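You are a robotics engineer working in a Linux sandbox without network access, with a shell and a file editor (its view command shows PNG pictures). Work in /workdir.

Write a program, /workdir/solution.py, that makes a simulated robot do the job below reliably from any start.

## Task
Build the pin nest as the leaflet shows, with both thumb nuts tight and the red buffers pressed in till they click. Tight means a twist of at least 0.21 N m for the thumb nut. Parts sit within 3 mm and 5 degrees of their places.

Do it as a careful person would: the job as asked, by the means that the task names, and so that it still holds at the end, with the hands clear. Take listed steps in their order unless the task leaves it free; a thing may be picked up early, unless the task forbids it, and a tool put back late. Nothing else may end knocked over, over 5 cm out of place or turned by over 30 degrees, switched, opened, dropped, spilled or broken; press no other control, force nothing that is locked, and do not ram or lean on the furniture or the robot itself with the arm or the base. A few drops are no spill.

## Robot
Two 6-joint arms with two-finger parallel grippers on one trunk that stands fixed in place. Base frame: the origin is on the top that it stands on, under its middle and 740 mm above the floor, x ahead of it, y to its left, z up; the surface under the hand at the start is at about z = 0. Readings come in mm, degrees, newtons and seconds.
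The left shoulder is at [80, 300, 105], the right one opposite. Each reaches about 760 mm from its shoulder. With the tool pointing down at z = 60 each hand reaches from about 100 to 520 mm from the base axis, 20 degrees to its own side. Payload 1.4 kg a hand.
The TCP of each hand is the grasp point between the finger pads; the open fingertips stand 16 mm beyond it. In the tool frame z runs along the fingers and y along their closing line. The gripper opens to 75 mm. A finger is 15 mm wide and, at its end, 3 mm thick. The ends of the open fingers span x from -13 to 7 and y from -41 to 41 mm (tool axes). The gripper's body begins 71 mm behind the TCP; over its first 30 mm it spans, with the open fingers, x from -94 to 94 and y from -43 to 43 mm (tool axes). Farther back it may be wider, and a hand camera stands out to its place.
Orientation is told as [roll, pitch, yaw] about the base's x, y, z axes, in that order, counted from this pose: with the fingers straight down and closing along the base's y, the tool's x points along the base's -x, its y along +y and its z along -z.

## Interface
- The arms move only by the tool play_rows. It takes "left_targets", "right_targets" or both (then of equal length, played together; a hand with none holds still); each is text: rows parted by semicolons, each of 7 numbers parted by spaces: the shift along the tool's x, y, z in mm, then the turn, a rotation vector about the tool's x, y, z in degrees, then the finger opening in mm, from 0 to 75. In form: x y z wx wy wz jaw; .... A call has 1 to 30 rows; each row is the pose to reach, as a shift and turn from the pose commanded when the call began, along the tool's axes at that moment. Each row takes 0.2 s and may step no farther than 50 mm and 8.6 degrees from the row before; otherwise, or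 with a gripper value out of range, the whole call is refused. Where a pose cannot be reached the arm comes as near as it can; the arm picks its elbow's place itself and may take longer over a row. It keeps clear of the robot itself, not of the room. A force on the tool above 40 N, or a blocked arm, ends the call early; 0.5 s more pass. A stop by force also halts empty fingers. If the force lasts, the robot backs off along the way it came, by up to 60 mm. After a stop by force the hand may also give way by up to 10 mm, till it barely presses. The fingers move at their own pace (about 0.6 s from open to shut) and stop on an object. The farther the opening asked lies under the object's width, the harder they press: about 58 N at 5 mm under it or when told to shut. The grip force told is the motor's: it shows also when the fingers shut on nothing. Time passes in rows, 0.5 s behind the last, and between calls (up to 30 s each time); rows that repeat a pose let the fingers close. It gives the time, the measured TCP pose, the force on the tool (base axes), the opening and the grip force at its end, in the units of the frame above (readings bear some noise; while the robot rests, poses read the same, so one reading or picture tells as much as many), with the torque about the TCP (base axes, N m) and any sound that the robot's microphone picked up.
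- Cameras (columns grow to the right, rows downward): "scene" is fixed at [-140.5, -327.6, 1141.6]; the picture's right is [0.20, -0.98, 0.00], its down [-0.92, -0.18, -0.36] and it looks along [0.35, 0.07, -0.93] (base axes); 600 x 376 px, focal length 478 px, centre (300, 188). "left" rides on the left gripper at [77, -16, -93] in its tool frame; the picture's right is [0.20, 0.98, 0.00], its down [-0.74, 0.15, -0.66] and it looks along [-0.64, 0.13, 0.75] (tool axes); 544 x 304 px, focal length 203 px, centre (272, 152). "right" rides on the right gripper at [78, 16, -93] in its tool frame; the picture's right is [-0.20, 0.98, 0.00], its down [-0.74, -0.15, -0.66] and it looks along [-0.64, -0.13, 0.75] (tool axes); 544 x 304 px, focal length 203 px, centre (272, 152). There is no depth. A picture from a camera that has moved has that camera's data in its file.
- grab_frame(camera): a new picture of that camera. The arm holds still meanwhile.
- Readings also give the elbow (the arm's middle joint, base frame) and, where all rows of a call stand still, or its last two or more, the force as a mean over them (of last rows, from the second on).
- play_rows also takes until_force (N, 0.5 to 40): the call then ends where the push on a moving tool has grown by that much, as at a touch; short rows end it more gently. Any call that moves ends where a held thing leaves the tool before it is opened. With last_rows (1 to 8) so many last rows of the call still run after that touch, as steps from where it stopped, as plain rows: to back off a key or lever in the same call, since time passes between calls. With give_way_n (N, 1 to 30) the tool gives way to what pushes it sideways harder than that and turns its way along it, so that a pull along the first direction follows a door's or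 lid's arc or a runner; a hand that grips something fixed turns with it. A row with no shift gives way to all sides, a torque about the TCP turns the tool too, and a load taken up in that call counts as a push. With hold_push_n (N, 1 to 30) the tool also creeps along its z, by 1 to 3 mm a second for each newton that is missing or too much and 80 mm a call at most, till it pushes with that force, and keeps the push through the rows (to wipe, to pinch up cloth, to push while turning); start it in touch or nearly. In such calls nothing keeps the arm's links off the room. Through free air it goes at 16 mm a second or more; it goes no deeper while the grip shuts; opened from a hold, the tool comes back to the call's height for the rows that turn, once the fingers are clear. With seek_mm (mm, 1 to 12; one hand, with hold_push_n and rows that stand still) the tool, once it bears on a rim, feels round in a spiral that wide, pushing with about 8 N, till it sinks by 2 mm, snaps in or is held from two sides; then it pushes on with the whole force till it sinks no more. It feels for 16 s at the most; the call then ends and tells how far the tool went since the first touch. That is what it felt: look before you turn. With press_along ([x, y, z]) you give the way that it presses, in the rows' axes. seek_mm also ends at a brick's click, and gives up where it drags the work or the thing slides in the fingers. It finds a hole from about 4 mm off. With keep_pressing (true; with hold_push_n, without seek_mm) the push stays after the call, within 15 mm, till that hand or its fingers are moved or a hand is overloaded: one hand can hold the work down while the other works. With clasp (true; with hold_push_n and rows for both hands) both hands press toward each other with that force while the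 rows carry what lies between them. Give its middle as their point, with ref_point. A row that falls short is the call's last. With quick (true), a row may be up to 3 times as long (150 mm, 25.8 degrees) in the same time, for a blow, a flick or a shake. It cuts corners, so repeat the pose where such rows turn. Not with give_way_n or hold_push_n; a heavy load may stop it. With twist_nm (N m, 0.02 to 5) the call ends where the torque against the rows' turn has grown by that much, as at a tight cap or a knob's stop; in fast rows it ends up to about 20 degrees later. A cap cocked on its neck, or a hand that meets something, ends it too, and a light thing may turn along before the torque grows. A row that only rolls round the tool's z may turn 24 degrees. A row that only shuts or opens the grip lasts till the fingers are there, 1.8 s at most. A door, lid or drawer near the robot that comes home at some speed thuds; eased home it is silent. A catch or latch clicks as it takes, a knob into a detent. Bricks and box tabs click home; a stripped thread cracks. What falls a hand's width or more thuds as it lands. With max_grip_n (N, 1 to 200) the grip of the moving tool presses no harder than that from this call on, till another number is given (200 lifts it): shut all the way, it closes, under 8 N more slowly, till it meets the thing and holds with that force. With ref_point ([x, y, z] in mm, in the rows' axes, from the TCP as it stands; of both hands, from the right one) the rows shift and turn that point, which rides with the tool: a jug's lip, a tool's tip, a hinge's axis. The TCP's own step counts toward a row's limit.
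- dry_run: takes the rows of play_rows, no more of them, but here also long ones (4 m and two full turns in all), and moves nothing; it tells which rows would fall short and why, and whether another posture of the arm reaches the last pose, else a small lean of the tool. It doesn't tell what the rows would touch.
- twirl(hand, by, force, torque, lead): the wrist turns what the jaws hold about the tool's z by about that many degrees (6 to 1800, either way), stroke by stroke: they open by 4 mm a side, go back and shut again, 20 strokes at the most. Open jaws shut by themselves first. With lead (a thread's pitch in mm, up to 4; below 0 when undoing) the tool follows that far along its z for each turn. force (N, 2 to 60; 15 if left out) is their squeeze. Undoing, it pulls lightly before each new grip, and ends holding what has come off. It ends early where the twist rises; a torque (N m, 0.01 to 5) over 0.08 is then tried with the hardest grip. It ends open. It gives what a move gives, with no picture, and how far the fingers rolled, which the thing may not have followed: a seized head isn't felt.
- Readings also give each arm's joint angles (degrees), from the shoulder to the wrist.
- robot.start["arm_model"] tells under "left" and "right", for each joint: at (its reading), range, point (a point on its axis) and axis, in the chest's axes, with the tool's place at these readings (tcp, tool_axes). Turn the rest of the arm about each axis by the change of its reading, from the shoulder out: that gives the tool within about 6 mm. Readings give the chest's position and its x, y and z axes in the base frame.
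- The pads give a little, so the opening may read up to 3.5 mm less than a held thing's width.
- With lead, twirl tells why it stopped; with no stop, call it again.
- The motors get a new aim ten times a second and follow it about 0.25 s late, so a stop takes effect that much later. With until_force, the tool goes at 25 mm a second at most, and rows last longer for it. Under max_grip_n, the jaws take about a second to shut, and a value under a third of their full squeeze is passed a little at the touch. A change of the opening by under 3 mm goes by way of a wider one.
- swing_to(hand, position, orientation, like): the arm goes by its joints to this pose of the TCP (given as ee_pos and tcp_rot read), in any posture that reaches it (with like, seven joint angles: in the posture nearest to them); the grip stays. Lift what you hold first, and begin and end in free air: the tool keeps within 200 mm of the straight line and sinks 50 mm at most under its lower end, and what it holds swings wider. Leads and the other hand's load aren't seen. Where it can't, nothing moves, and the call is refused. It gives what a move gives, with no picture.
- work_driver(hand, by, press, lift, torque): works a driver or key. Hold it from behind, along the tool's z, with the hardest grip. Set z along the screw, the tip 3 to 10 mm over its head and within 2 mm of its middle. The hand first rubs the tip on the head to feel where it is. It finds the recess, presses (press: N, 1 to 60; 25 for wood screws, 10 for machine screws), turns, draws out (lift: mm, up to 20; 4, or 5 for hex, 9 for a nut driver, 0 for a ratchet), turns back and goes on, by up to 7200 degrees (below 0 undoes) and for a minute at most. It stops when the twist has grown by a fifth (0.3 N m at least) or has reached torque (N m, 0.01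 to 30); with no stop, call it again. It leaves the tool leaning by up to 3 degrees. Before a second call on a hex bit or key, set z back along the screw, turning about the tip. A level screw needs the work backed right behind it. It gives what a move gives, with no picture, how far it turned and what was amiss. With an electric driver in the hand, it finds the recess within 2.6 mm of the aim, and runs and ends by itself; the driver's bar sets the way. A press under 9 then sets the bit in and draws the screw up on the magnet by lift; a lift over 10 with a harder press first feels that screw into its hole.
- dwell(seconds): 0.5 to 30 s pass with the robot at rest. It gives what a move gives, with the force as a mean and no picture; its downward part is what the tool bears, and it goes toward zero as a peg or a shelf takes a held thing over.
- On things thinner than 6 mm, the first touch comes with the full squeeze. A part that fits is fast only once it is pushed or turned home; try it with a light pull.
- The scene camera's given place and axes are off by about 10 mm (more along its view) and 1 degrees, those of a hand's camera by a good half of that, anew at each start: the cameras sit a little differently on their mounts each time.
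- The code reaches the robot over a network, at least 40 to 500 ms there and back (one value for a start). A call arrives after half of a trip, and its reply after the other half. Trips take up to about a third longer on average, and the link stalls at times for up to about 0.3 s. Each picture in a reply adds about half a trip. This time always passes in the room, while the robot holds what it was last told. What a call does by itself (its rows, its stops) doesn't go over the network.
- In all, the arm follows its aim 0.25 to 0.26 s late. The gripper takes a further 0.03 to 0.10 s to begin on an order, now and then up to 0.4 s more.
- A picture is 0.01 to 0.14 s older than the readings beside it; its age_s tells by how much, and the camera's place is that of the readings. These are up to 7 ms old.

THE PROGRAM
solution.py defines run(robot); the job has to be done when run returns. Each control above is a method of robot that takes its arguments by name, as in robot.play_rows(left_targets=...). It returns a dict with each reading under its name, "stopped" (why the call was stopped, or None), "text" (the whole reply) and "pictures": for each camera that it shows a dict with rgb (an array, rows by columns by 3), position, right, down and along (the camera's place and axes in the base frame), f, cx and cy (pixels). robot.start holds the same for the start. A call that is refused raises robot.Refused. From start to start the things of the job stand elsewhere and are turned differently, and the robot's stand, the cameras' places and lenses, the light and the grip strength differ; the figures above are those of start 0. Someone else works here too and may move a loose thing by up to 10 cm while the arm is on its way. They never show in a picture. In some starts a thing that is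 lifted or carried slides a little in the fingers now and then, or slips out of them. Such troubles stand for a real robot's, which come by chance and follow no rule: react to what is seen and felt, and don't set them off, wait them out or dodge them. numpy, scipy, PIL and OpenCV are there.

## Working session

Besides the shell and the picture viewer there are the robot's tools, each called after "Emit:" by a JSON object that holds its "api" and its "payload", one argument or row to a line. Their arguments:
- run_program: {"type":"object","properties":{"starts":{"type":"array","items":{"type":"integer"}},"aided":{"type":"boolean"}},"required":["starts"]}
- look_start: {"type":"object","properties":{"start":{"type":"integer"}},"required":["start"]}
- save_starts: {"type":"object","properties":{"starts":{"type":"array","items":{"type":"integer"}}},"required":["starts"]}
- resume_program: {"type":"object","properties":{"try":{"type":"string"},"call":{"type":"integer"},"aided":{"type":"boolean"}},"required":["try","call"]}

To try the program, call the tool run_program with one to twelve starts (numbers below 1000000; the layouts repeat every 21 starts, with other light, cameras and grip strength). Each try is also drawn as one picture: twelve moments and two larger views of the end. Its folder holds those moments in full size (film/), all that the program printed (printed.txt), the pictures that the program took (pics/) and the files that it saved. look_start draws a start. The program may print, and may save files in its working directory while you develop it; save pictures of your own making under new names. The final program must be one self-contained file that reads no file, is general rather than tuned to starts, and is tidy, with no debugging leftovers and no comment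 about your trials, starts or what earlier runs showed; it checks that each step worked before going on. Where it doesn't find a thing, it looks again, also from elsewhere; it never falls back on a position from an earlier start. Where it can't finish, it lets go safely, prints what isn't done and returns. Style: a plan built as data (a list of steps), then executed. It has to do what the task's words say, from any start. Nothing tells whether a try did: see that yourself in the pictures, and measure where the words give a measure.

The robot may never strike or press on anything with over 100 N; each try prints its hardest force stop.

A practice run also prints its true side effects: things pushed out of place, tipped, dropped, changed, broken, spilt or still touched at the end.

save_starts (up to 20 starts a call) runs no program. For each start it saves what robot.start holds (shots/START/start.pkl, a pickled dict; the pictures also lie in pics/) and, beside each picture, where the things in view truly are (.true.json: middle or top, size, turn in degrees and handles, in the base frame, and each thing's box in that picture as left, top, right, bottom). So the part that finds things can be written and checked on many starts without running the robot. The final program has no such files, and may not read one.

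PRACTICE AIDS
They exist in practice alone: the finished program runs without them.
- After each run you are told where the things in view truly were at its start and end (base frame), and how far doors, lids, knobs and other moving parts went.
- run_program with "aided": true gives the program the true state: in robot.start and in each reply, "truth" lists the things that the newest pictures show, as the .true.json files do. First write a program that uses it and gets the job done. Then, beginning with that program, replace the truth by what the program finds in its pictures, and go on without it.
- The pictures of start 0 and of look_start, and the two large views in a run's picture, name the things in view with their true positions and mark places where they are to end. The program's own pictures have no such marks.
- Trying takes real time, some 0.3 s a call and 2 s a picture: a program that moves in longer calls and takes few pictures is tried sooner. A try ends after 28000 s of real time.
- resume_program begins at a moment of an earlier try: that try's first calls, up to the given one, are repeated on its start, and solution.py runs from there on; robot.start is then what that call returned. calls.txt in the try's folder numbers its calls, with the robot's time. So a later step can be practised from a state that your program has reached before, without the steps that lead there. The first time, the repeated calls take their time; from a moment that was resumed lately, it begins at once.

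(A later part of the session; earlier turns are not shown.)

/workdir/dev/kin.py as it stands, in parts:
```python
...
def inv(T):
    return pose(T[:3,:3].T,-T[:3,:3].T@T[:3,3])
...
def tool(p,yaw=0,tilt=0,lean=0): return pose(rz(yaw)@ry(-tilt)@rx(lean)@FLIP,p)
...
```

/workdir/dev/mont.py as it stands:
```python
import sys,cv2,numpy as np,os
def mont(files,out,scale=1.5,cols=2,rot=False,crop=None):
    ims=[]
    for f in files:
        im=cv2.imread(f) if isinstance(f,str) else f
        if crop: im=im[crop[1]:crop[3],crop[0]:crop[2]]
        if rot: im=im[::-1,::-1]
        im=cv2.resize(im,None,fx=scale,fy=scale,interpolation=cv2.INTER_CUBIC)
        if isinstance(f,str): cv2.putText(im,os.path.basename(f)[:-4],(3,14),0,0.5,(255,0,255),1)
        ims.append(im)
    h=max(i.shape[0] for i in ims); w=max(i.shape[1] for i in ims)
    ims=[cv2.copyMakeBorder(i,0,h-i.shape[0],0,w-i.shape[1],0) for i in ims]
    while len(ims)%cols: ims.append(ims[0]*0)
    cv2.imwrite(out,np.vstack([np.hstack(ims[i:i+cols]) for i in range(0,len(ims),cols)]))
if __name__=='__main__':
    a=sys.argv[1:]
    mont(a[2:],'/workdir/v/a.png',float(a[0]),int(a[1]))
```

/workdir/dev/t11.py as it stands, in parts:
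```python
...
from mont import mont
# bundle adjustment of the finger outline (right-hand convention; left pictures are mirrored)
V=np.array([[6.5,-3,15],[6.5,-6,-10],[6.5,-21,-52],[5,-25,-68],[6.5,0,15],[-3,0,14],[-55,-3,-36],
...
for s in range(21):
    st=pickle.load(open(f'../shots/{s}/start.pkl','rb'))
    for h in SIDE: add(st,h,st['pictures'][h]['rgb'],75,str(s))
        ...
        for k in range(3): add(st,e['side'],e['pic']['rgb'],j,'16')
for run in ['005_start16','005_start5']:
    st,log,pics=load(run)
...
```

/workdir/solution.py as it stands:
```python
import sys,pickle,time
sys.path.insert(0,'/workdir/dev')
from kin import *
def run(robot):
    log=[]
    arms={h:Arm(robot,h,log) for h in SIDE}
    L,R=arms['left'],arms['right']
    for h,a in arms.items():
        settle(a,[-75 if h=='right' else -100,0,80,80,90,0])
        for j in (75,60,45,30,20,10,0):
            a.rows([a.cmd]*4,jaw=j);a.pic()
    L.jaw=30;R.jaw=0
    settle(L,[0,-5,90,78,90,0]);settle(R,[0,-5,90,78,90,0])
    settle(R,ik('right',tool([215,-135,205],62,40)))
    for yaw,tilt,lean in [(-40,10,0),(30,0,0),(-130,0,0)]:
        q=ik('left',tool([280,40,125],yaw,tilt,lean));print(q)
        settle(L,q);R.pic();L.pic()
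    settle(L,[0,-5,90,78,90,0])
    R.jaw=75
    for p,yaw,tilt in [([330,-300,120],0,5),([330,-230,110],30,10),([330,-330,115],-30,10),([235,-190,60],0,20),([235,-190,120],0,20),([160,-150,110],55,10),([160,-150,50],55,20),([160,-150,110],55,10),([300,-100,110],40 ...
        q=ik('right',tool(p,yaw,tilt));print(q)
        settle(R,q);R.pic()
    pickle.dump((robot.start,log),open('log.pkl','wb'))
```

View /workdir/v/a.png

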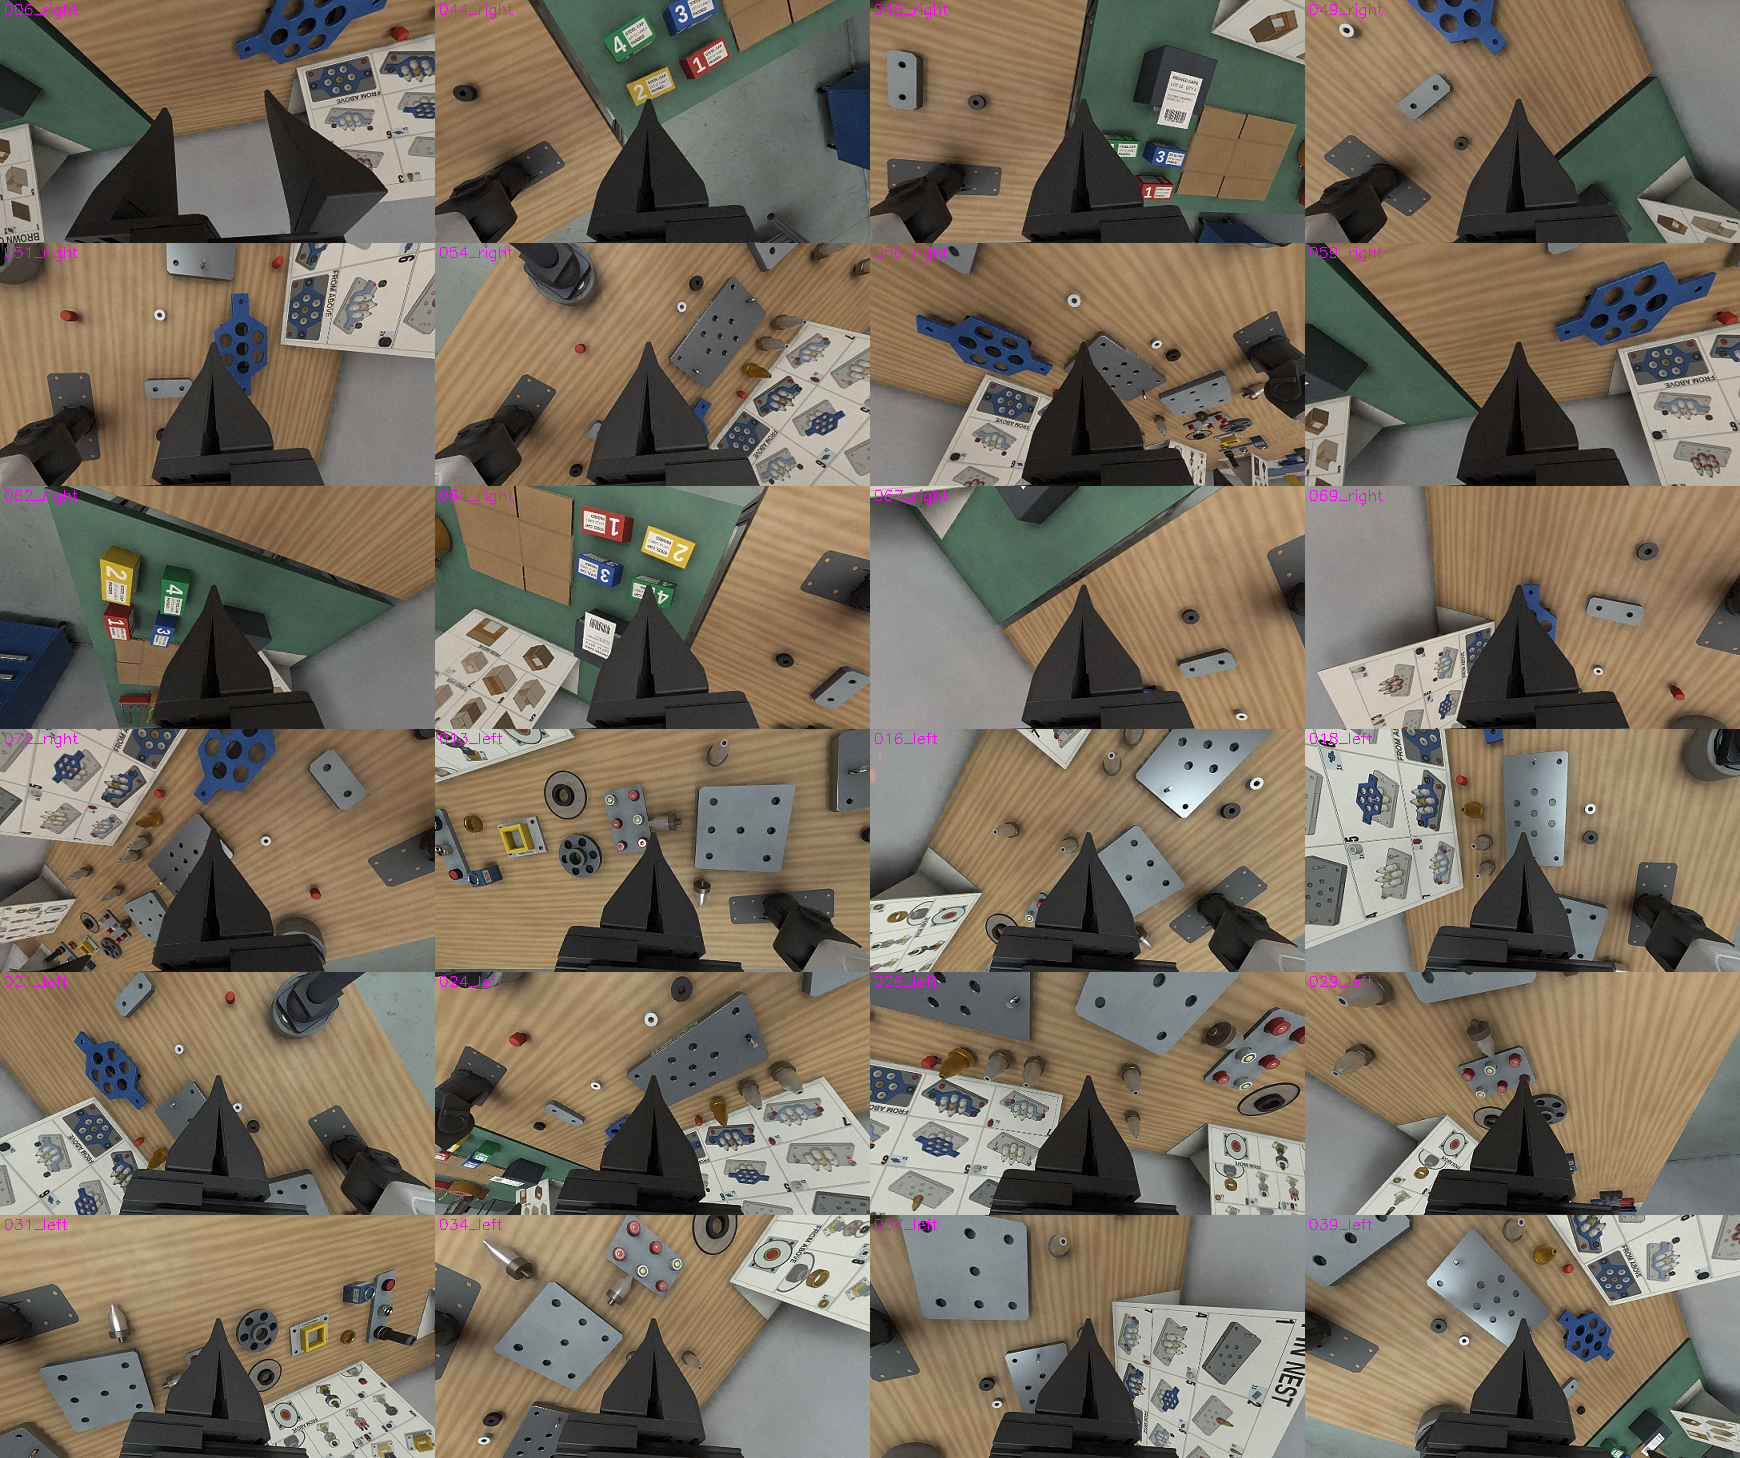

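```bash
mkdir -p /workdir/src; cd /workdir/src
cat > a_geometry.py <<'EOF'
"""Build the pin nest: seven pins, two sleeves, the keeper, two thumb nuts and two buffers.

Lengths are in mm and angles in degrees. A pose is a 4x4 matrix; a step is six numbers,
a shift and a rotation vector, both along the base axes.
"""
import itertools
from collections import namedtuple

import cv2
import numpy as np
from scipy.spatial.transform import Rotation

DEG = np.pi / 180
UP = np.array([0.0, 0.0, 1.0])


# ---------------------------------------------------------------- poses

def rot_x(angle):
    c, s = np.cos(angle * DEG), np.sin(angle * DEG)
    return np.array([[1, 0, 0], [0, c, -s], [0, s, c]])


def rot_y(angle):
    c, s = np.cos(angle * DEG), np.sin(angle * DEG)
    return np.array([[c, 0, s], [0, 1, 0], [-s, 0, c]])


def rot_z(angle):
    c, s = np.cos(angle * DEG), np.sin(angle * DEG)
    return np.array([[c, -s, 0], [s, c, 0], [0, 0, 1]])


def rot_vector(vector):
    return cv2.Rodrigues(np.asarray(vector, float) * DEG)[0]


def pose(place=(0, 0, 0), axes=np.eye(3)):
    result = np.eye(4)
    result[:3, :3], result[:3, 3] = axes, place
    return result


def inverse(frame):
    return pose(-frame[:3, 3] @ frame[:3, :3], frame[:3, :3].T)


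def out_of(frame, points):
    return np.asarray(points) @ frame[:3, :3].T + frame[:3, 3]


def into(frame, points):
    return (points - frame[:3, 3]) @ frame[:3, :3]


def nudged(frame, step):
    return pose(frame[:3, 3] + step[:3], rot_vector(step[3:]) @ frame[:3, :3])


def raised(frame, height):
    return pose(frame[:3, 3] + height * UP, frame[:3, :3])


def step_between(start, end):
    turn = Rotation.from_matrix(end[:3, :3] @ start[:3, :3].T).as_rotvec(degrees=True)
    return np.r_[end[:3, 3] - start[:3, 3], turn]


def lever(arm):
    """Matrix that turns a step of a body into the step of a point of it at `arm`."""
    x, y, z = arm * DEG
    result = np.eye(6)
    result[:3, 3:] = [[0, z, -y], [-z, 0, x], [y, -x, 0]]
    return result


def spread(*deviations):
    return np.diag(np.square(np.array(deviations, float)))


def length(vectors):
    return np.sqrt(np.sum(np.square(vectors), axis=-1))


def unit(vectors):
    return vectors / (length(vectors)[..., None] + 1e-9)


def heading(vector):
    return np.arctan2(vector[1], vector[0]) / DEG


def lean_of(frame):
    return np.arccos(np.clip(frame[2, 2], -1, 1)) / DEG


# ---------------------------------------------------------------- arm kinematics

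SIDES = {"left": 1, "right": -1}
JOINT_MIN = np.array([-148.0, -88, 2, -88, 2, -118])
JOINT_MAX = np.array([173.0, 118, 175, 88, 178, 118])
FINGERS_DOWN = np.diag([-1.0, 1, -1])
UPPER_ARM, FOREARM, WRIST_LINK = 264.0, np.array([245.0, 0, 60]), 74.0
WRIST_TO_TCP = np.array([-44, 0, -166.3])


def arm_foot(side):
    return np.array([60.0, 300 * side, 105])


def arm_chain(side, joints):
    """Tool pose, and the shoulder, elbow and two wrist points."""
    axes = rot_z(-side * joints[0])
    shoulder = arm_foot(side) + 20 * axes[:, 0]
    axes = axes @ rot_y(joints[1])
    elbow = shoulder + UPPER_ARM * axes[:, 2]
    axes = axes @ rot_y(joints[2] - 90)
    wrist = elbow + axes @ FOREARM
    axes = axes @ rot_y(joints[3] - 90)
    knuckle = wrist - WRIST_LINK * axes[:, 2]
    axes = axes @ rot_x(side * (joints[4] - 90)) @ rot_z(side * joints[5])
    return pose(knuckle + axes @ WRIST_TO_TCP, axes @ FINGERS_DOWN), np.array([shoulder, elbow, wrist, knuckle])


def tool_at(side, joints):
    return arm_chain(side, joints)[0]


def joints_for(side, tool):
    """Joint angles for a tool pose, elbow up; NaN where it is out of reach."""
    axes = tool[:3, :3] @ FINGERS_DOWN
    knuckle = tool[:3, 3] - axes @ WRIST_TO_TCP - arm_foot(side)
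    swing = heading(knuckle)
    local = rot_z(-swing) @ axes
    sway = np.arcsin(np.clip(-local[1, 2], -1, 1)) / DEG
    pitch = np.arctan2(local[0, 2], local[2, 2])
    roll = np.arctan2(local[1, 0], local[1, 1]) / DEG
    out = np.hypot(knuckle[0], knuckle[1]) - 20 + WRIST_LINK * np.sin(pitch)
    up = knuckle[2] + WRIST_LINK * np.cos(pitch)
    forearm = length(FOREARM)
    cosine = (out ** 2 + up ** 2 - UPPER_ARM ** 2 - forearm ** 2) / (2 * UPPER_ARM * forearm)
    if abs(cosine) > 0.97:
        return np.full(6, np.nan)
    bend = np.arccos(cosine)
    shoulder = (np.arctan2(out, up) - np.arctan2(forearm * np.sin(bend), UPPER_ARM + forearm * cosine)) / DEG
    elbow = (bend + np.arctan2(FOREARM[2], FOREARM[0])) / DEG
    return np.array([-side * swing, shoulder, elbow, pitch / DEG + 180 - shoulder - elbow, 90 + side * sway, side * roll])


def joint_room(joints):
    """How far the tightest joint is from its limit."""
    return float(np.nan_to_num(np.minimum(joints - JOINT_MIN, JOINT_MAX - joints), nan=-99).min())


def weight_torques(side, joints):
    """Rough torque of the arm's own weight on each joint, in N m."""
    tool, (shoulder, elbow, wrist, knuckle) = arm_chain(side, joints)
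    centres = np.array([(shoulder + elbow) / 2, (elbow + wrist) / 2, knuckle, knuckle + 70 * tool[:3, 2]])
    weights = np.array([12.7, 9.8, 8.3, 7.4]) / 1000
    ahead = rot_z(-side * joints[0])[:, 0]
    pitches = [weights[k:] @ (centres[k:] - pivot) @ ahead for k, pivot in enumerate((shoulder, elbow, wrist))]
    sway = weights[3] * 70 * np.sin((90 - joints[4]) * DEG)
    return np.array([0, *pitches, sway, 0])


def tool_pose(place, yaw=0.0, tilt=0.0):
    """Fingers down, then tilted forward about their closing line."""
    return pose(place, rot_z(yaw) @ rot_y(-tilt) @ FINGERS_DOWN)


def tool_reading(reply, name):
    axes = Rotation.from_euler("xyz", reply[name + "_tcp_rot"], degrees=True).as_matrix()
    return pose(reply[name + "_ee_pos"], axes @ FINGERS_DOWN)


def camera_reading(frame):
    u, _, v = np.linalg.svd(np.array([frame["right"], frame["down"], frame["along"]]).T)
    return pose(frame["position"], u @ v)
EOF
cat > b_shapes.py <<'EOF'


# ---------------------------------------------------------------- shapes

def line_points(start, end, spacing):
    """Points along a line, each followed by its direction."""
    start, end = np.array(start, float), np.array(end, float)
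    count = max(int(length(end - start) / spacing), 1)
    points = start + np.outer((np.arange(count) + 0.5) / count, end - start)
    return np.hstack([points, np.tile(unit(end - start), (count, 1))])


def ring_points(centre, radius, spacing):
    count = max(int(2 * np.pi * radius / spacing), 12)
    angles = np.arange(count) * 2 * np.pi / count
    c, s, zero = np.cos(angles), np.sin(angles), np.zeros(count)
    return np.stack([radius * c, radius * s, zero, -s, c, zero], 1) + [*centre, 0, 0, 0]


class Section:
    """Signed distance to a flat figure: a polygon with round holes."""
    CELL, BORDER = 0.25, 30

    def __init__(self, polygon, holes=()):
        polygon = np.array(polygon, float)
        self.corner = polygon.min(0) - self.BORDER
        columns, rows = ((polygon.max(0) + self.BORDER - self.corner) / self.CELL).astype(int)
        solid = np.zeros((rows, columns), np.uint8)
        cv2.fillPoly(solid, [np.int32((polygon - self.corner) / self.CELL)], 1)
        for x, y, radius in holes:
            cv2.circle(solid, np.int32(([x, y] - self.corner) / self.CELL).tolist(), int(radius / self.CELL), 0, -1)
        outside, inside = (cv2.distanceTransform(side, cv2.DIST_L2, 5) for side in (1 - solid, solid))
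        self.table = (outside - inside) * self.CELL

    def distance(self, x, y):
        columns = ((x - self.corner[0]) / self.CELL).astype(int).clip(0, self.table.shape[1] - 1)
        rows = ((y - self.corner[1]) / self.CELL).astype(int).clip(0, self.table.shape[0] - 1)
        return self.table[rows, columns]


class Turned:
    """A solid of revolution about z; `profile` runs upward as (radius, z), `rings` are its visible creases."""

    def __init__(self, profile, rings, spacing=2.0):
        self.profile, self.spacing = np.array(profile, float), spacing
        self.section = Section(np.vstack([self.profile, self.profile[::-1] * [-1, 1]]))
        self.rings = np.vstack([ring_points((0, 0, z), radius, spacing) for radius, z in rings])
        self.radius, self.height = self.profile.max(0)
        self.reach = length(self.profile).max()

    def distance(self, points):
        return self.section.distance(np.hypot(points[..., 0], points[..., 1]), points[..., 2])

    def edges(self, eye):
        found = [self.rings]
        away, bearing = np.hypot(eye[0], eye[1]) + 1e-6, np.arctan2(eye[1], eye[0])
        for (r0, z0), (r1, z1) in zip(self.profile, self.profile[1:]):
            cosine = (r0 + (r1 - r0) / (z1 - z0) * (eye[2] - z0)) / away if z1 > z0 + 1.5 else 1
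            if abs(cosine) < 0.95:
                for angle in bearing + np.arccos(cosine) * np.array([-1, 1]):
                    c, s = np.cos(angle), np.sin(angle)
                    found.append(line_points((r0 * c, r0 * s, z0), (r1 * c, r1 * s, z1), self.spacing))
        return np.vstack(found)


class Plate:
    """A flat plate on z = 0 with an anticlockwise outline and holes given as (x, y, radius)."""

    def __init__(self, outline, holes, height, spacing=4.0):
        self.outline, self.holes, self.height = np.array(outline, float), np.array(holes, float), height
        self.section = Section(outline, holes)
        self.reach = length(self.outline).max() + height / 2
        sides = zip(self.outline, np.roll(self.outline, -1, 0))
        self.foot = np.vstack([line_points((*a, 0), (*b, 0), spacing) for a, b in sides if length(b - a) > 12])
        rims = [ring_points((x, y, height), radius, spacing) for x, y, radius in holes]
        self.face = np.vstack([self.foot + [0, 0, height, 0, 0, 0], *rims])

    def distance(self, points):
        above = np.abs(points[..., 2] - self.height / 2) - self.height / 2
        return np.maximum(self.section.distance(points[..., 0], points[..., 1]), above)

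    def edges(self, eye):
        sight = unit(eye - self.foot[:, :3])
        facing = sight[:, 0] * self.foot[:, 4] - sight[:, 1] * self.foot[:, 3]
        return np.vstack([self.face, self.foot[facing > 0.3][::2]])


def mirrored(quarter):
    """A whole outline from its corners in the first quadrant."""
    half = [*quarter, *[(-x, y) for x, y in quarter[::-1]]]
    return [*half, *[(-x, -y) for x, y in half]]


def chamfered(half_x, half_y, cut):
    return mirrored([(half_x, half_y - cut), (half_x - cut, half_y)])


PITCH, STUD_OUT = 41.5, 95.0
PIN_PLACES = [(0.0, 0.0)] + [(PITCH * np.sin(a * DEG), PITCH * np.cos(a * DEG)) for a in range(0, 360, 60)]
STUD_PLACES = [(0.0, -STUD_OUT), (0.0, STUD_OUT)]
BUFFER_PLACES = [(-47.0, -94.0), (-47.0, 94.0)]

BASE = Plate(chamfered(63, 112, 5), [(*p, 6.0) for p in PIN_PLACES] + [(*p, 4.0) for p in BUFFER_PLACES], 15)
HOLDER = Plate(chamfered(82, 82, 5), [(x, y, 6.0) for x, y in
                                      [(-56, -56), (-56, 56), (0, -56), (0, 0), (0, 56), (56, -56), (56, 56)]], 18)
KEEPER = Plate(mirrored([(58, 33.5), (16, 57.7), (16, 111)]),
               [(*p, 15.0) for p in PIN_PLACES] + [(*p, 4.5) for p in STUD_PLACES], 8)
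STUD = Turned([(4, 0), (4, 32)], [(4, 32)])
PIN = Turned([(6, 0), (6, 12), (18, 12), (18, 22), (14.5, 22), (14.5, 44), (5.5, 70)],
             [(6, 0), (18, 12), (18, 22), (5.5, 70)], 2.5)
SLEEVE = Turned([(10, 0), (10, 12)], [(10, 0), (10, 12), (4.3, 12)])
NUT = Turned([(14, 0), (14, 15)], [(14, 0), (14, 15), (4.3, 15)])
BUFFER = Turned([(4, 0), (4, 10), (9, 10), (9, 29)], [(4, 0), (9, 10), (9, 29)])

# The outline of the right hand's fingers as its camera sees them: corners for shut jaws, and the edges between them.
FINGER_CORNERS = np.array([
    [6.7, -2.6, 14.4], [6.5, -7.6, -12.3], [5.9, -23.6, -48.5], [4.9, -24.8, -68.0], [5.3, -0.4, 15.4],
    [-7.0, 0.0, 13.2], [-52.8, -2.9, -38.0], [5.9, 2.5, 15.3], [6.5, 7.1, -12.5], [6.1, 24.8, -54.2],
    [6.4, 24.6, -62.0], [-30.0, 24.1, -62.3], [6.1, 0.0, 14.7], [-4.5, -0.8, 15.3], [-53.3, 2.2, -37.6]])
FINGER_EDGES = [(0, 1), (1, 2), (2, 3), (5, 4), (6, 5), (8, 7), (9, 8), (10, 9), (11, 10), (13, 14)]


def finger_corners(side, jaw):
    corners = FINGER_CORNERS + np.outer([-1] * 7 + [1] * 8, [0, jaw / 2, 0])
    return corners * [1, -side, 1]


class Fingers:
    """The finger outline as a shape; its edges all run with the dark side on the same hand."""
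    reach = 0

    def __init__(self, side, jaw):
        corners = finger_corners(side, jaw)
        pairs = [pair[::-side] for pair in FINGER_EDGES]
        self.outline = np.vstack([line_points(*np.linspace(corners[a], corners[b], 11)[[1, -2]], 2) for a, b in pairs])

    def edges(self, eye):
        return self.outline


class Thing:
    """Something in the room: what it is, its shape and where it is believed to be."""

    def __init__(self, kind, shape, place):
        self.kind, self.shape, self.pose = kind, shape, place

    @property
    def place(self):
        return self.pose[:3, 3]

    @property
    def middle(self):
        return out_of(self.pose, [0, 0, self.shape.height / 2])

    def distance(self, points):
        return self.shape.distance(into(self.pose, points))
EOF
cat > c_vision.py <<'EOF'


# ---------------------------------------------------------------- pictures and outline fitting

RAY_STEPS = np.array([1.5, 3, 5, 8, 11, 15, 20, 25, 31, 38, 45, 53, 62, 72, 85, 100])[:, None, None]
Fit = namedtuple("Fit", "pose information score seen")


def sample(image, pixels):
    return cv2.remap(image, pixels.astype(np.float32), None, cv2.INTER_LINEAR, borderMode=cv2.BORDER_REPLICATE)


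class Picture:
    """A camera picture with the pose of its camera and a mask of what the gripper leaves free."""

    def __init__(self, rgb, focal, camera, dark_inside=False):
        self.rgb, self.focal, self.camera, self.dark_inside = rgb, focal, camera, dark_inside
        self.centre = (np.array(rgb.shape[1::-1]) - 1) / 2
        smooth = cv2.GaussianBlur(16 * np.sqrt(rgb.astype(np.float32)), (0, 0), 0.7)
        self.slopes = [cv2.Sobel(smooth, cv2.CV_32F, *order) / 8 for order in ((1, 0), (0, 1))]
        self.free = np.zeros(rgb.shape[:2], np.uint8)
        self.free[2:-2, 2:-2] = 1

    @property
    def eye(self):
        return self.camera[:3, 3]

    def project(self, points):
        local = into(self.camera, points)
        return local[..., :2] / np.maximum(local[..., 2:], 1e-3) * self.focal + self.centre

    def shows(self, pixels):
        rows, columns = self.free.shape
        pixels = (pixels + 0.5).clip(0, [columns - 1, rows - 1]).astype(int)
        return self.free[pixels[..., 1], pixels[..., 0]] > 0

    def mask_gripper(self, side, tool, jaw):
        corners = self.project(out_of(tool, finger_corners(side, jaw))).astype(np.int32)
        rows, columns = self.free.shape
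        body = np.array([[88, 304], [88, 262], [165, 236], [465, 236], [465, 304]], np.int32)
        if side > 0:
            body[:, 0] = columns - 1 - body[:, 0]
        covered = np.zeros_like(self.free)
        for polygon in (body, corners[[0, 1, 2, 3, 6, 5, 4]], corners[[7, 8, 9, 10, 11, 14, 13, 12]]):
            cv2.fillPoly(covered, [polygon], 1)
        for base, far in (corners[[3, 6]], corners[[11, 14]]):
            cv2.fillConvexPoly(covered, np.array([base, far, (far[0], rows), (base[0], rows)], np.int32), 1)
        self.free &= 1 - cv2.dilate(covered, np.ones((5, 5), np.uint8))

    def outline(self, shape, place, others=()):
        """Visible edge points of a shape, with their pixels and normals, and the share of them that nothing covers."""
        eye = into(place, self.eye)
        edges = shape.edges(eye)
        if shape.reach:
            rays = edges[:, :3] + RAY_STEPS * unit(eye - edges[:, :3])
            edges = edges[shape.distance(rays).min(0) > -0.6]
        points = out_of(place, edges[:, :3])
        pixels = self.project(points)
        along = unit(self.project(points + 0.1 * edges[:, 3:] @ place[:3, :3].T) - pixels)
        clear = self.shows(pixels)
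        sight = unit(self.eye - place[:3, 3])
        for other in others if clear.any() else ():
            offset = other.middle - place[:3, 3]
            if length(offset - np.clip(offset @ sight, 0, 100) * sight) < shape.reach + other.shape.reach:
                clear &= other.distance(points + RAY_STEPS * unit(self.eye - points)).min(0) > 0.5
        return points[clear], pixels[clear], along[clear, ::-1] * [1, -1], clear.mean()

    def edge_strength(self, pixels, normals):
        """Change of colour across each of the given lines, for pixels of shape (lines, samples, 2)."""
        across = sum(sample(self.slopes[k], pixels) * normals[:, k, None, None] for k in (0, 1))
        return -across.sum(2) / np.sqrt(3) if self.dark_inside else length(across)

    def nearest_edges(self, pixels, normals, reach):
        """Offset along each normal to the most likely edge, and that edge's strength."""
        offsets = np.arange(-reach - 0.5, reach + 0.6, 0.5)
        strength = self.edge_strength(pixels[:, None] + normals[:, None] * offsets[:, None], normals)
        before, here, after = strength[:, :-2], strength[:, 1:-1], strength[:, 2:]
        peaks = np.where((here > before) & (here >= after), np.maximum(here, 0), 0)
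        best = (np.sqrt(peaks) * np.exp(-0.5 * (offsets[1:-1] / reach) ** 2)).argmax(1)
        a, b, c, peak = (values[np.arange(len(best)), best] for values in (before, here, after, peaks))
        return offsets[best + 1] + 0.25 * ((a - c) / np.minimum(a - 2 * b + c, -1e-6)).clip(-1, 1), peak

    def sensitivity(self, points, normals, origin):
        """How far each edge point moves along its normal for a step of its shape about `origin`."""
        local = into(self.camera, points)
        depth = local[:, 2:]
        pull = np.hstack([normals, -np.sum(normals * local[:, :2], 1, keepdims=True) / depth]) * self.focal / depth
        pull = pull @ self.camera[:3, :3].T
        return np.hstack([pull, np.cross(points - origin, pull) * DEG])


def fit_outline(pictures, shape, guess, doubt, reaches=(4, 3, 2, 2), others=(), start=None):
    """Move a shape from `guess` (covariance `doubt`) till its outline lies on the edges in the pictures."""
    place, prior = guess if start is None else start, np.linalg.inv(doubt)
    for reach in reaches:
        rows, shares = [], []
        for picture in pictures:
            points, pixels, normals, share = picture.outline(shape, place, others)
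            shares.append(share)
            if len(points) > 5:
                offsets, strength = picture.nearest_edges(pixels, normals, reach)
                rows.append(np.c_[picture.sensitivity(points, normals, place[:3, 3]), offsets, strength])
        if not rows:
            return Fit(guess, np.zeros((6, 6)), 0.0, 0.0)
        rows = np.vstack(rows)
        slopes, offsets, trust = rows[:, :6], rows[:, 6], np.clip((rows[:, 7] - 1.5) / 7, 0, 1)
        step, astray = np.zeros(6), step_between(guess, place)
        for tolerance in np.array([1, 0.5, 0.3, 0.25]) * reach:
            weights = trust / (1 + ((offsets - slopes @ step) / tolerance) ** 2) / (0.4 * reach) ** 2
            information = slopes.T @ (slopes * weights[:, None])
            step = np.linalg.solve(information + prior, slopes.T @ (weights * offsets) - prior @ astray)
        place = nudged(place, step)
    score = np.mean(trust * np.exp(-0.5 * ((offsets - slopes @ step) / 0.8) ** 2))
    return Fit(place, information, float(score), float(max(shares)))


def best_shift(pictures, shape, place, shifts, others=()):
    """The one of the given shifts that puts most of a shape's outline on edges, as a pose and a score."""
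    total, count = np.zeros(len(shifts)), 0
    for picture in pictures:
        points, _, normals, _ = picture.outline(shape, place, others)
        if len(points) > 5:
            keep = slice(None, None, max(len(points) // 80, 1))
            pixels = picture.project(points[keep, None] + shifts)
            across = picture.edge_strength(pixels, normals[keep])
            along = picture.edge_strength(pixels, normals[keep, ::-1] * [1, -1])
            total += np.where(picture.shows(pixels), np.clip((across - 0.6 * along - 1) / 7, 0, 1), 0.15).sum(0)
            count += len(pixels)
    best = total.argmax()
    return nudged(place, np.r_[shifts[best], 0, 0, 0]), total[best] / max(count, 1)


def table_shifts(reach, spacing):
    line = np.arange(-reach, reach + 0.01, spacing)
    shifts = np.stack(np.meshgrid(line, line, [0.0]), -1).reshape(-1, 3)
    return shifts[length(shifts) <= reach + 0.01]
EOF
cat > ../build.py <<'EOF'
import glob,sys
src=''.join(open(f).read() for f in sorted(glob.glob('/workdir/src/[a-z]_*.py')))
open('/workdir/dev/lib.py','w').write(src)
if len(sys.argv)>1:
    open('/workdir/solution.py','w').write(src+''.join('\n\n'+open(f).read() for f in sys.argv[1:] if f!='final'))
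EOF
cd ..; python3 build.py; cd dev
cat > u.py <<'EOF'
from lib import *
import lib,pickle,time,sys,json,glob
from mont import mont
np.set_printoptions(precision=2,suppress=True,linewidth=190)
def load(run):
    st,log=pickle.load(open(f'/workdir/runs/{run}/log.pkl','rb'));return st,log,[e for e in log if e['kind']=='pic']
COLS=((0,0,255),(0,255,0),(255,0,255),(255,255,0),(0,255,255),(255,128,0))
def draw(p,uvs,k=3,mask=False,r=1):
    im=p.rgb[...,::-1]
    if mask: im=np.where(p.free[...,None]>0,im,im//2+np.uint8([0,60,0]))
    im=cv2.resize(np.ascontiguousarray(im),None,fx=k,fy=k,interpolation=cv2.INTER_CUBIC)
    for j,uv in enumerate(uvs):
      for u in uv:
        if np.abs(u).max()<2000: cv2.circle(im,tuple(np.round((u+.5)*k-.5).astype(int).tolist()),r,COLS[j%len(COLS)],-1)
    return im
def crop(p,things,half=45,size=300,others=(),dots=True,at=None):
    c=p.project(things[0].middle if at is None else at);d=into(p.camera,things[0].middle)[2];k=size/(2*half*p.focal/d)
    M=np.array([[k,0,size/2-k*c[0]],[0,k,size/2-k*c[1]]]);im=cv2.warpAffine(np.ascontiguousarray(p.rgb[...,::-1]),M,(size,size),flags=cv2.INTER_CUBIC)
    for j,t in enumerate(things if dots else []):
        for u in p.outline(t.shape,t.pose,others)[1]: cv2.circle(im,tuple(np.round(M@[*u,1]).astype(int).tolist()),1,COLS[(j+1)%6],-1)
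    return im
def show(ims,cols=2,scale=1): mont(ims,'/workdir/v/a.png',scale,cols)
EOF
cat > m1.py <<'EOF'
from u import *
ims=[]
for run in ['005_start16','005_start5']:
  st,log,pics=load(run)
  for h,side in SIDES.items():
    f=st['pictures'][h];M=inverse(tool_reading(st,h))@camera_reading(f)
    L=[e['pic']['rgb'] for e in pics if e['side']==h]
    for n in (12,32):
        g=np.median(np.minimum(np.mean(L[:n],3,keepdims=True),125),0).repeat(3,2)
        p=Picture(g,f['f'],M,True);t=time.time()
        A=lever(-M[:3,3]);fit=fit_outline([p],Fingers(side,75),np.eye(4),A@spread(4,4,6,.5,.5,.5)@A.T,(18,14,10,6,4,3,2,2,2))
        M2=inverse(fit.pose)@M;print(h,f['f'],step_between(M,M2),fit.score,time.time()-t)
    p=Picture(L[5],f['f'],M2);p.mask_gripper(side,np.eye(4),75);ims.append(draw(p,[p.project(Fingers(side,75).outline[:,:3])],1.5,True))
show(ims)
EOF
python3 m1.py
```

```text
left 203.3 [ 5.84 -0.17 -3.24  0.47  0.36  0.01] 0.9473100131473668 0.009650945663452148
left 203.3 [ 5.83 -0.06 -3.3   0.51  0.37  0.03] 0.9571373630371948 0.00848531723022461
right 203.3 [-3.44  1.01 -1.33  0.03  0.44 -0.48] 0.9805983188975462 0.009745359420776367
right 203.3 [-3.42  0.97 -1.29  0.02  0.43 -0.49] 0.9800921133437672 0.009867668151855469
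left 203.3 [ 0.53 -4.48 -2.36  0.16 -0.06 -0.08] 0.9458130108429224 0.008306264877319336
left 203.3 [ 0.45 -4.66 -2.27  0.12 -0.04 -0.15] 0.9803079033265565 0.010023832321166992
right 203.3 [ 3.89  3.99 -6.12  0.26  0.58 -0.13] 0.9761415263028465 0.008583784103393555
right 203.3 [ 3.92  3.99 -6.07  0.27  0.55 -0.14] 0.9781659874379502 0.010699272155761719
```

View /workdir/v/a.png

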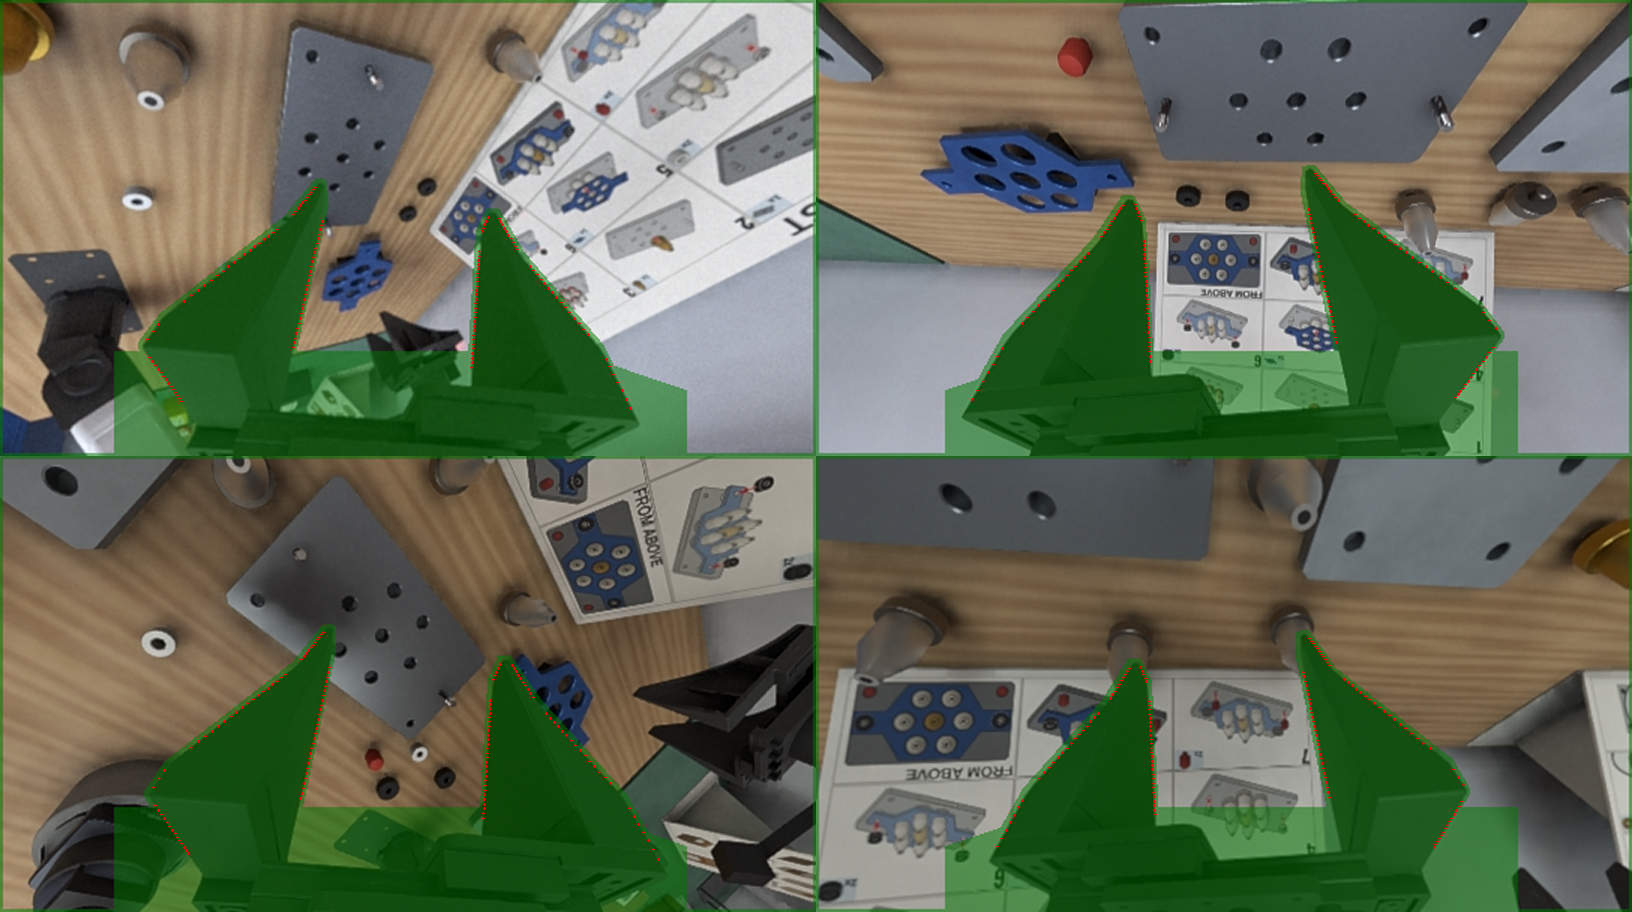

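```bash
cd /workdir/dev; cat > m2.py <<'EOF'
from u import *
def tint(rgb):
    l=np.log(cv2.GaussianBlur(rgb.astype(np.float32),(0,0),.8)+6)
    return np.stack([l[...,0]-l[...,2],l[...,1]-(l[...,0]+l[...,2])/2,l.mean(2)],-1)
for s in range(0,21,2):
    st=pickle.load(open(f'../shots/{s}/start.pkl','rb'));o=[]
    for h in SIDES:
        t=tint(st['pictures'][h]['rgb'][:90]).reshape(-1,3);t=t[t[:,0]>.3];o+=[np.median(t,0),np.percentile(t,75,axis=0)-np.percentile(t,25,axis=0)]
    print(s,*o)
ims=[]
for run in ['006_start22','006_start23']:
  st,log,pics=load(run)
  for h in SIDES:
    L=[e['pic']['rgb'] for e in pics if e['side']==h];T=[tint(r) for r in L]
    print(run,h,np.array([np.median(t[t[...,0]>.35],0) for t in T]).T)
    for k in (2,4):
        t=T[k];m=np.median(t[t[...,0]>.35],0)
        ims+=[L[k][...,::-1],np.uint8(np.clip(t[...,0]/m[0]*128,0,255))[...,None].repeat(3,2),np.uint8(np.clip((t[...,1]-m[1]*t[...,0]/m[0])*600+128,0,255))[...,None].repeat(3,2)]
show(ims[:6]+ims[15:21],3,1)
EOF
python3 m2.py
```

```text
0 [0.63 0.04 4.62] [0.07 0.02 0.19] [0.5  0.05 4.78] [0.05 0.01 0.14]
2 [0.58 0.03 4.57] [0.06 0.02 0.2 ] [0.5  0.04 4.74] [0.05 0.01 0.14]
4 [0.44 0.05 4.75] [0.05 0.01 0.14] [0.44 0.05 4.65] [0.05 0.01 0.2 ]
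6 [0.56 0.08 4.64] [0.05 0.01 0.16] [0.57 0.07 4.79] [0.05 0.01 0.17]
8 [0.54 0.04 4.67] [0.04 0.01 0.16] [0.54 0.04 4.81] [0.05 0.01 0.1 ]
10 [0.43 0.04 4.88] [0.05 0.02 0.13] [0.49 0.05 4.86] [0.05 0.01 0.18]
12 [0.6  0.06 4.55] [0.06 0.02 0.25] [0.48 0.09 4.79] [0.05 0.01 0.12]
14 [0.51 0.05 4.79] [0.06 0.01 0.16] [0.47 0.05 4.8 ] [0.05 0.01 0.14]
16 [0.4  0.03 4.73] [0.05 0.02 0.22] [0.4  0.03 4.92] [0.05 0.01 0.14]
18 [0.58 0.06 4.74] [0.05 0.01 0.14] [0.47 0.07 4.81] [0.05 0.01 0.17]
20 [0.47 0.06 4.67] [0.05 0.01 0.12] [0.52 0.05 4.75] [0.05 0.01 0.14]
006_start22 left [[0.48 0.44 0.45 0.44 0.41 0.44 0.46 0.47 0.46 0.45 0.44 0.43 0.41]
 [0.07 0.06 0.07 0.06 0.06 0.06 0.06 0.06 0.07 0.07 0.06 0.06 0.06]
 [4.67 4.75 4.84 4.86 4.89 4.85 4.85 4.76 4.89 4.89 4.86 4.79 4.87]]
006_start22 right [[0.54 0.51 0.49 0.48 0.48 0.5  0.52 0.53 0.54 0.52 0.48 0.48 0.48]
 [0.05 0.05 0.04 0.05 0.05 0.05 0.05 0.05 0.05 0.05 0.04 0.04 0.04]
 [4.66 4.77 4.78 4.79 4.81 4.82 4.77 4.72 4.71 4.78 4.91 4.85 4.73]]
006_start23 left [[0.49 0.46 0.48 0.45 0.43 0.45 0.48 0.49 0.48 0.47 0.45 0.44 0.45]
 [0.04 0.04 0.04 0.04 0.04 0.04 0.04 0.04 0.05 0.04 0.04 0.04 0.04]
 [4.78 4.89 4.66 4.86 4.87 4.85 4.8  4.78 4.87 4.91 4.76 4.8  4.82]]
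006_start23 right [[0.49 0.46 0.45 0.44 0.43 0.46 0.48 0.49 0.49 0.46 0.45 0.43 0.45]
 [0.06 0.05 0.05 0.05 0.05 0.05 0.05 0.06 0.06 0.05 0.05 0.04 0.05]
 [4.79 4.85 4.86 4.88 4.88 4.83 4.77 4.77 4.86 4.87 4.84 4.85 4.85]]
```

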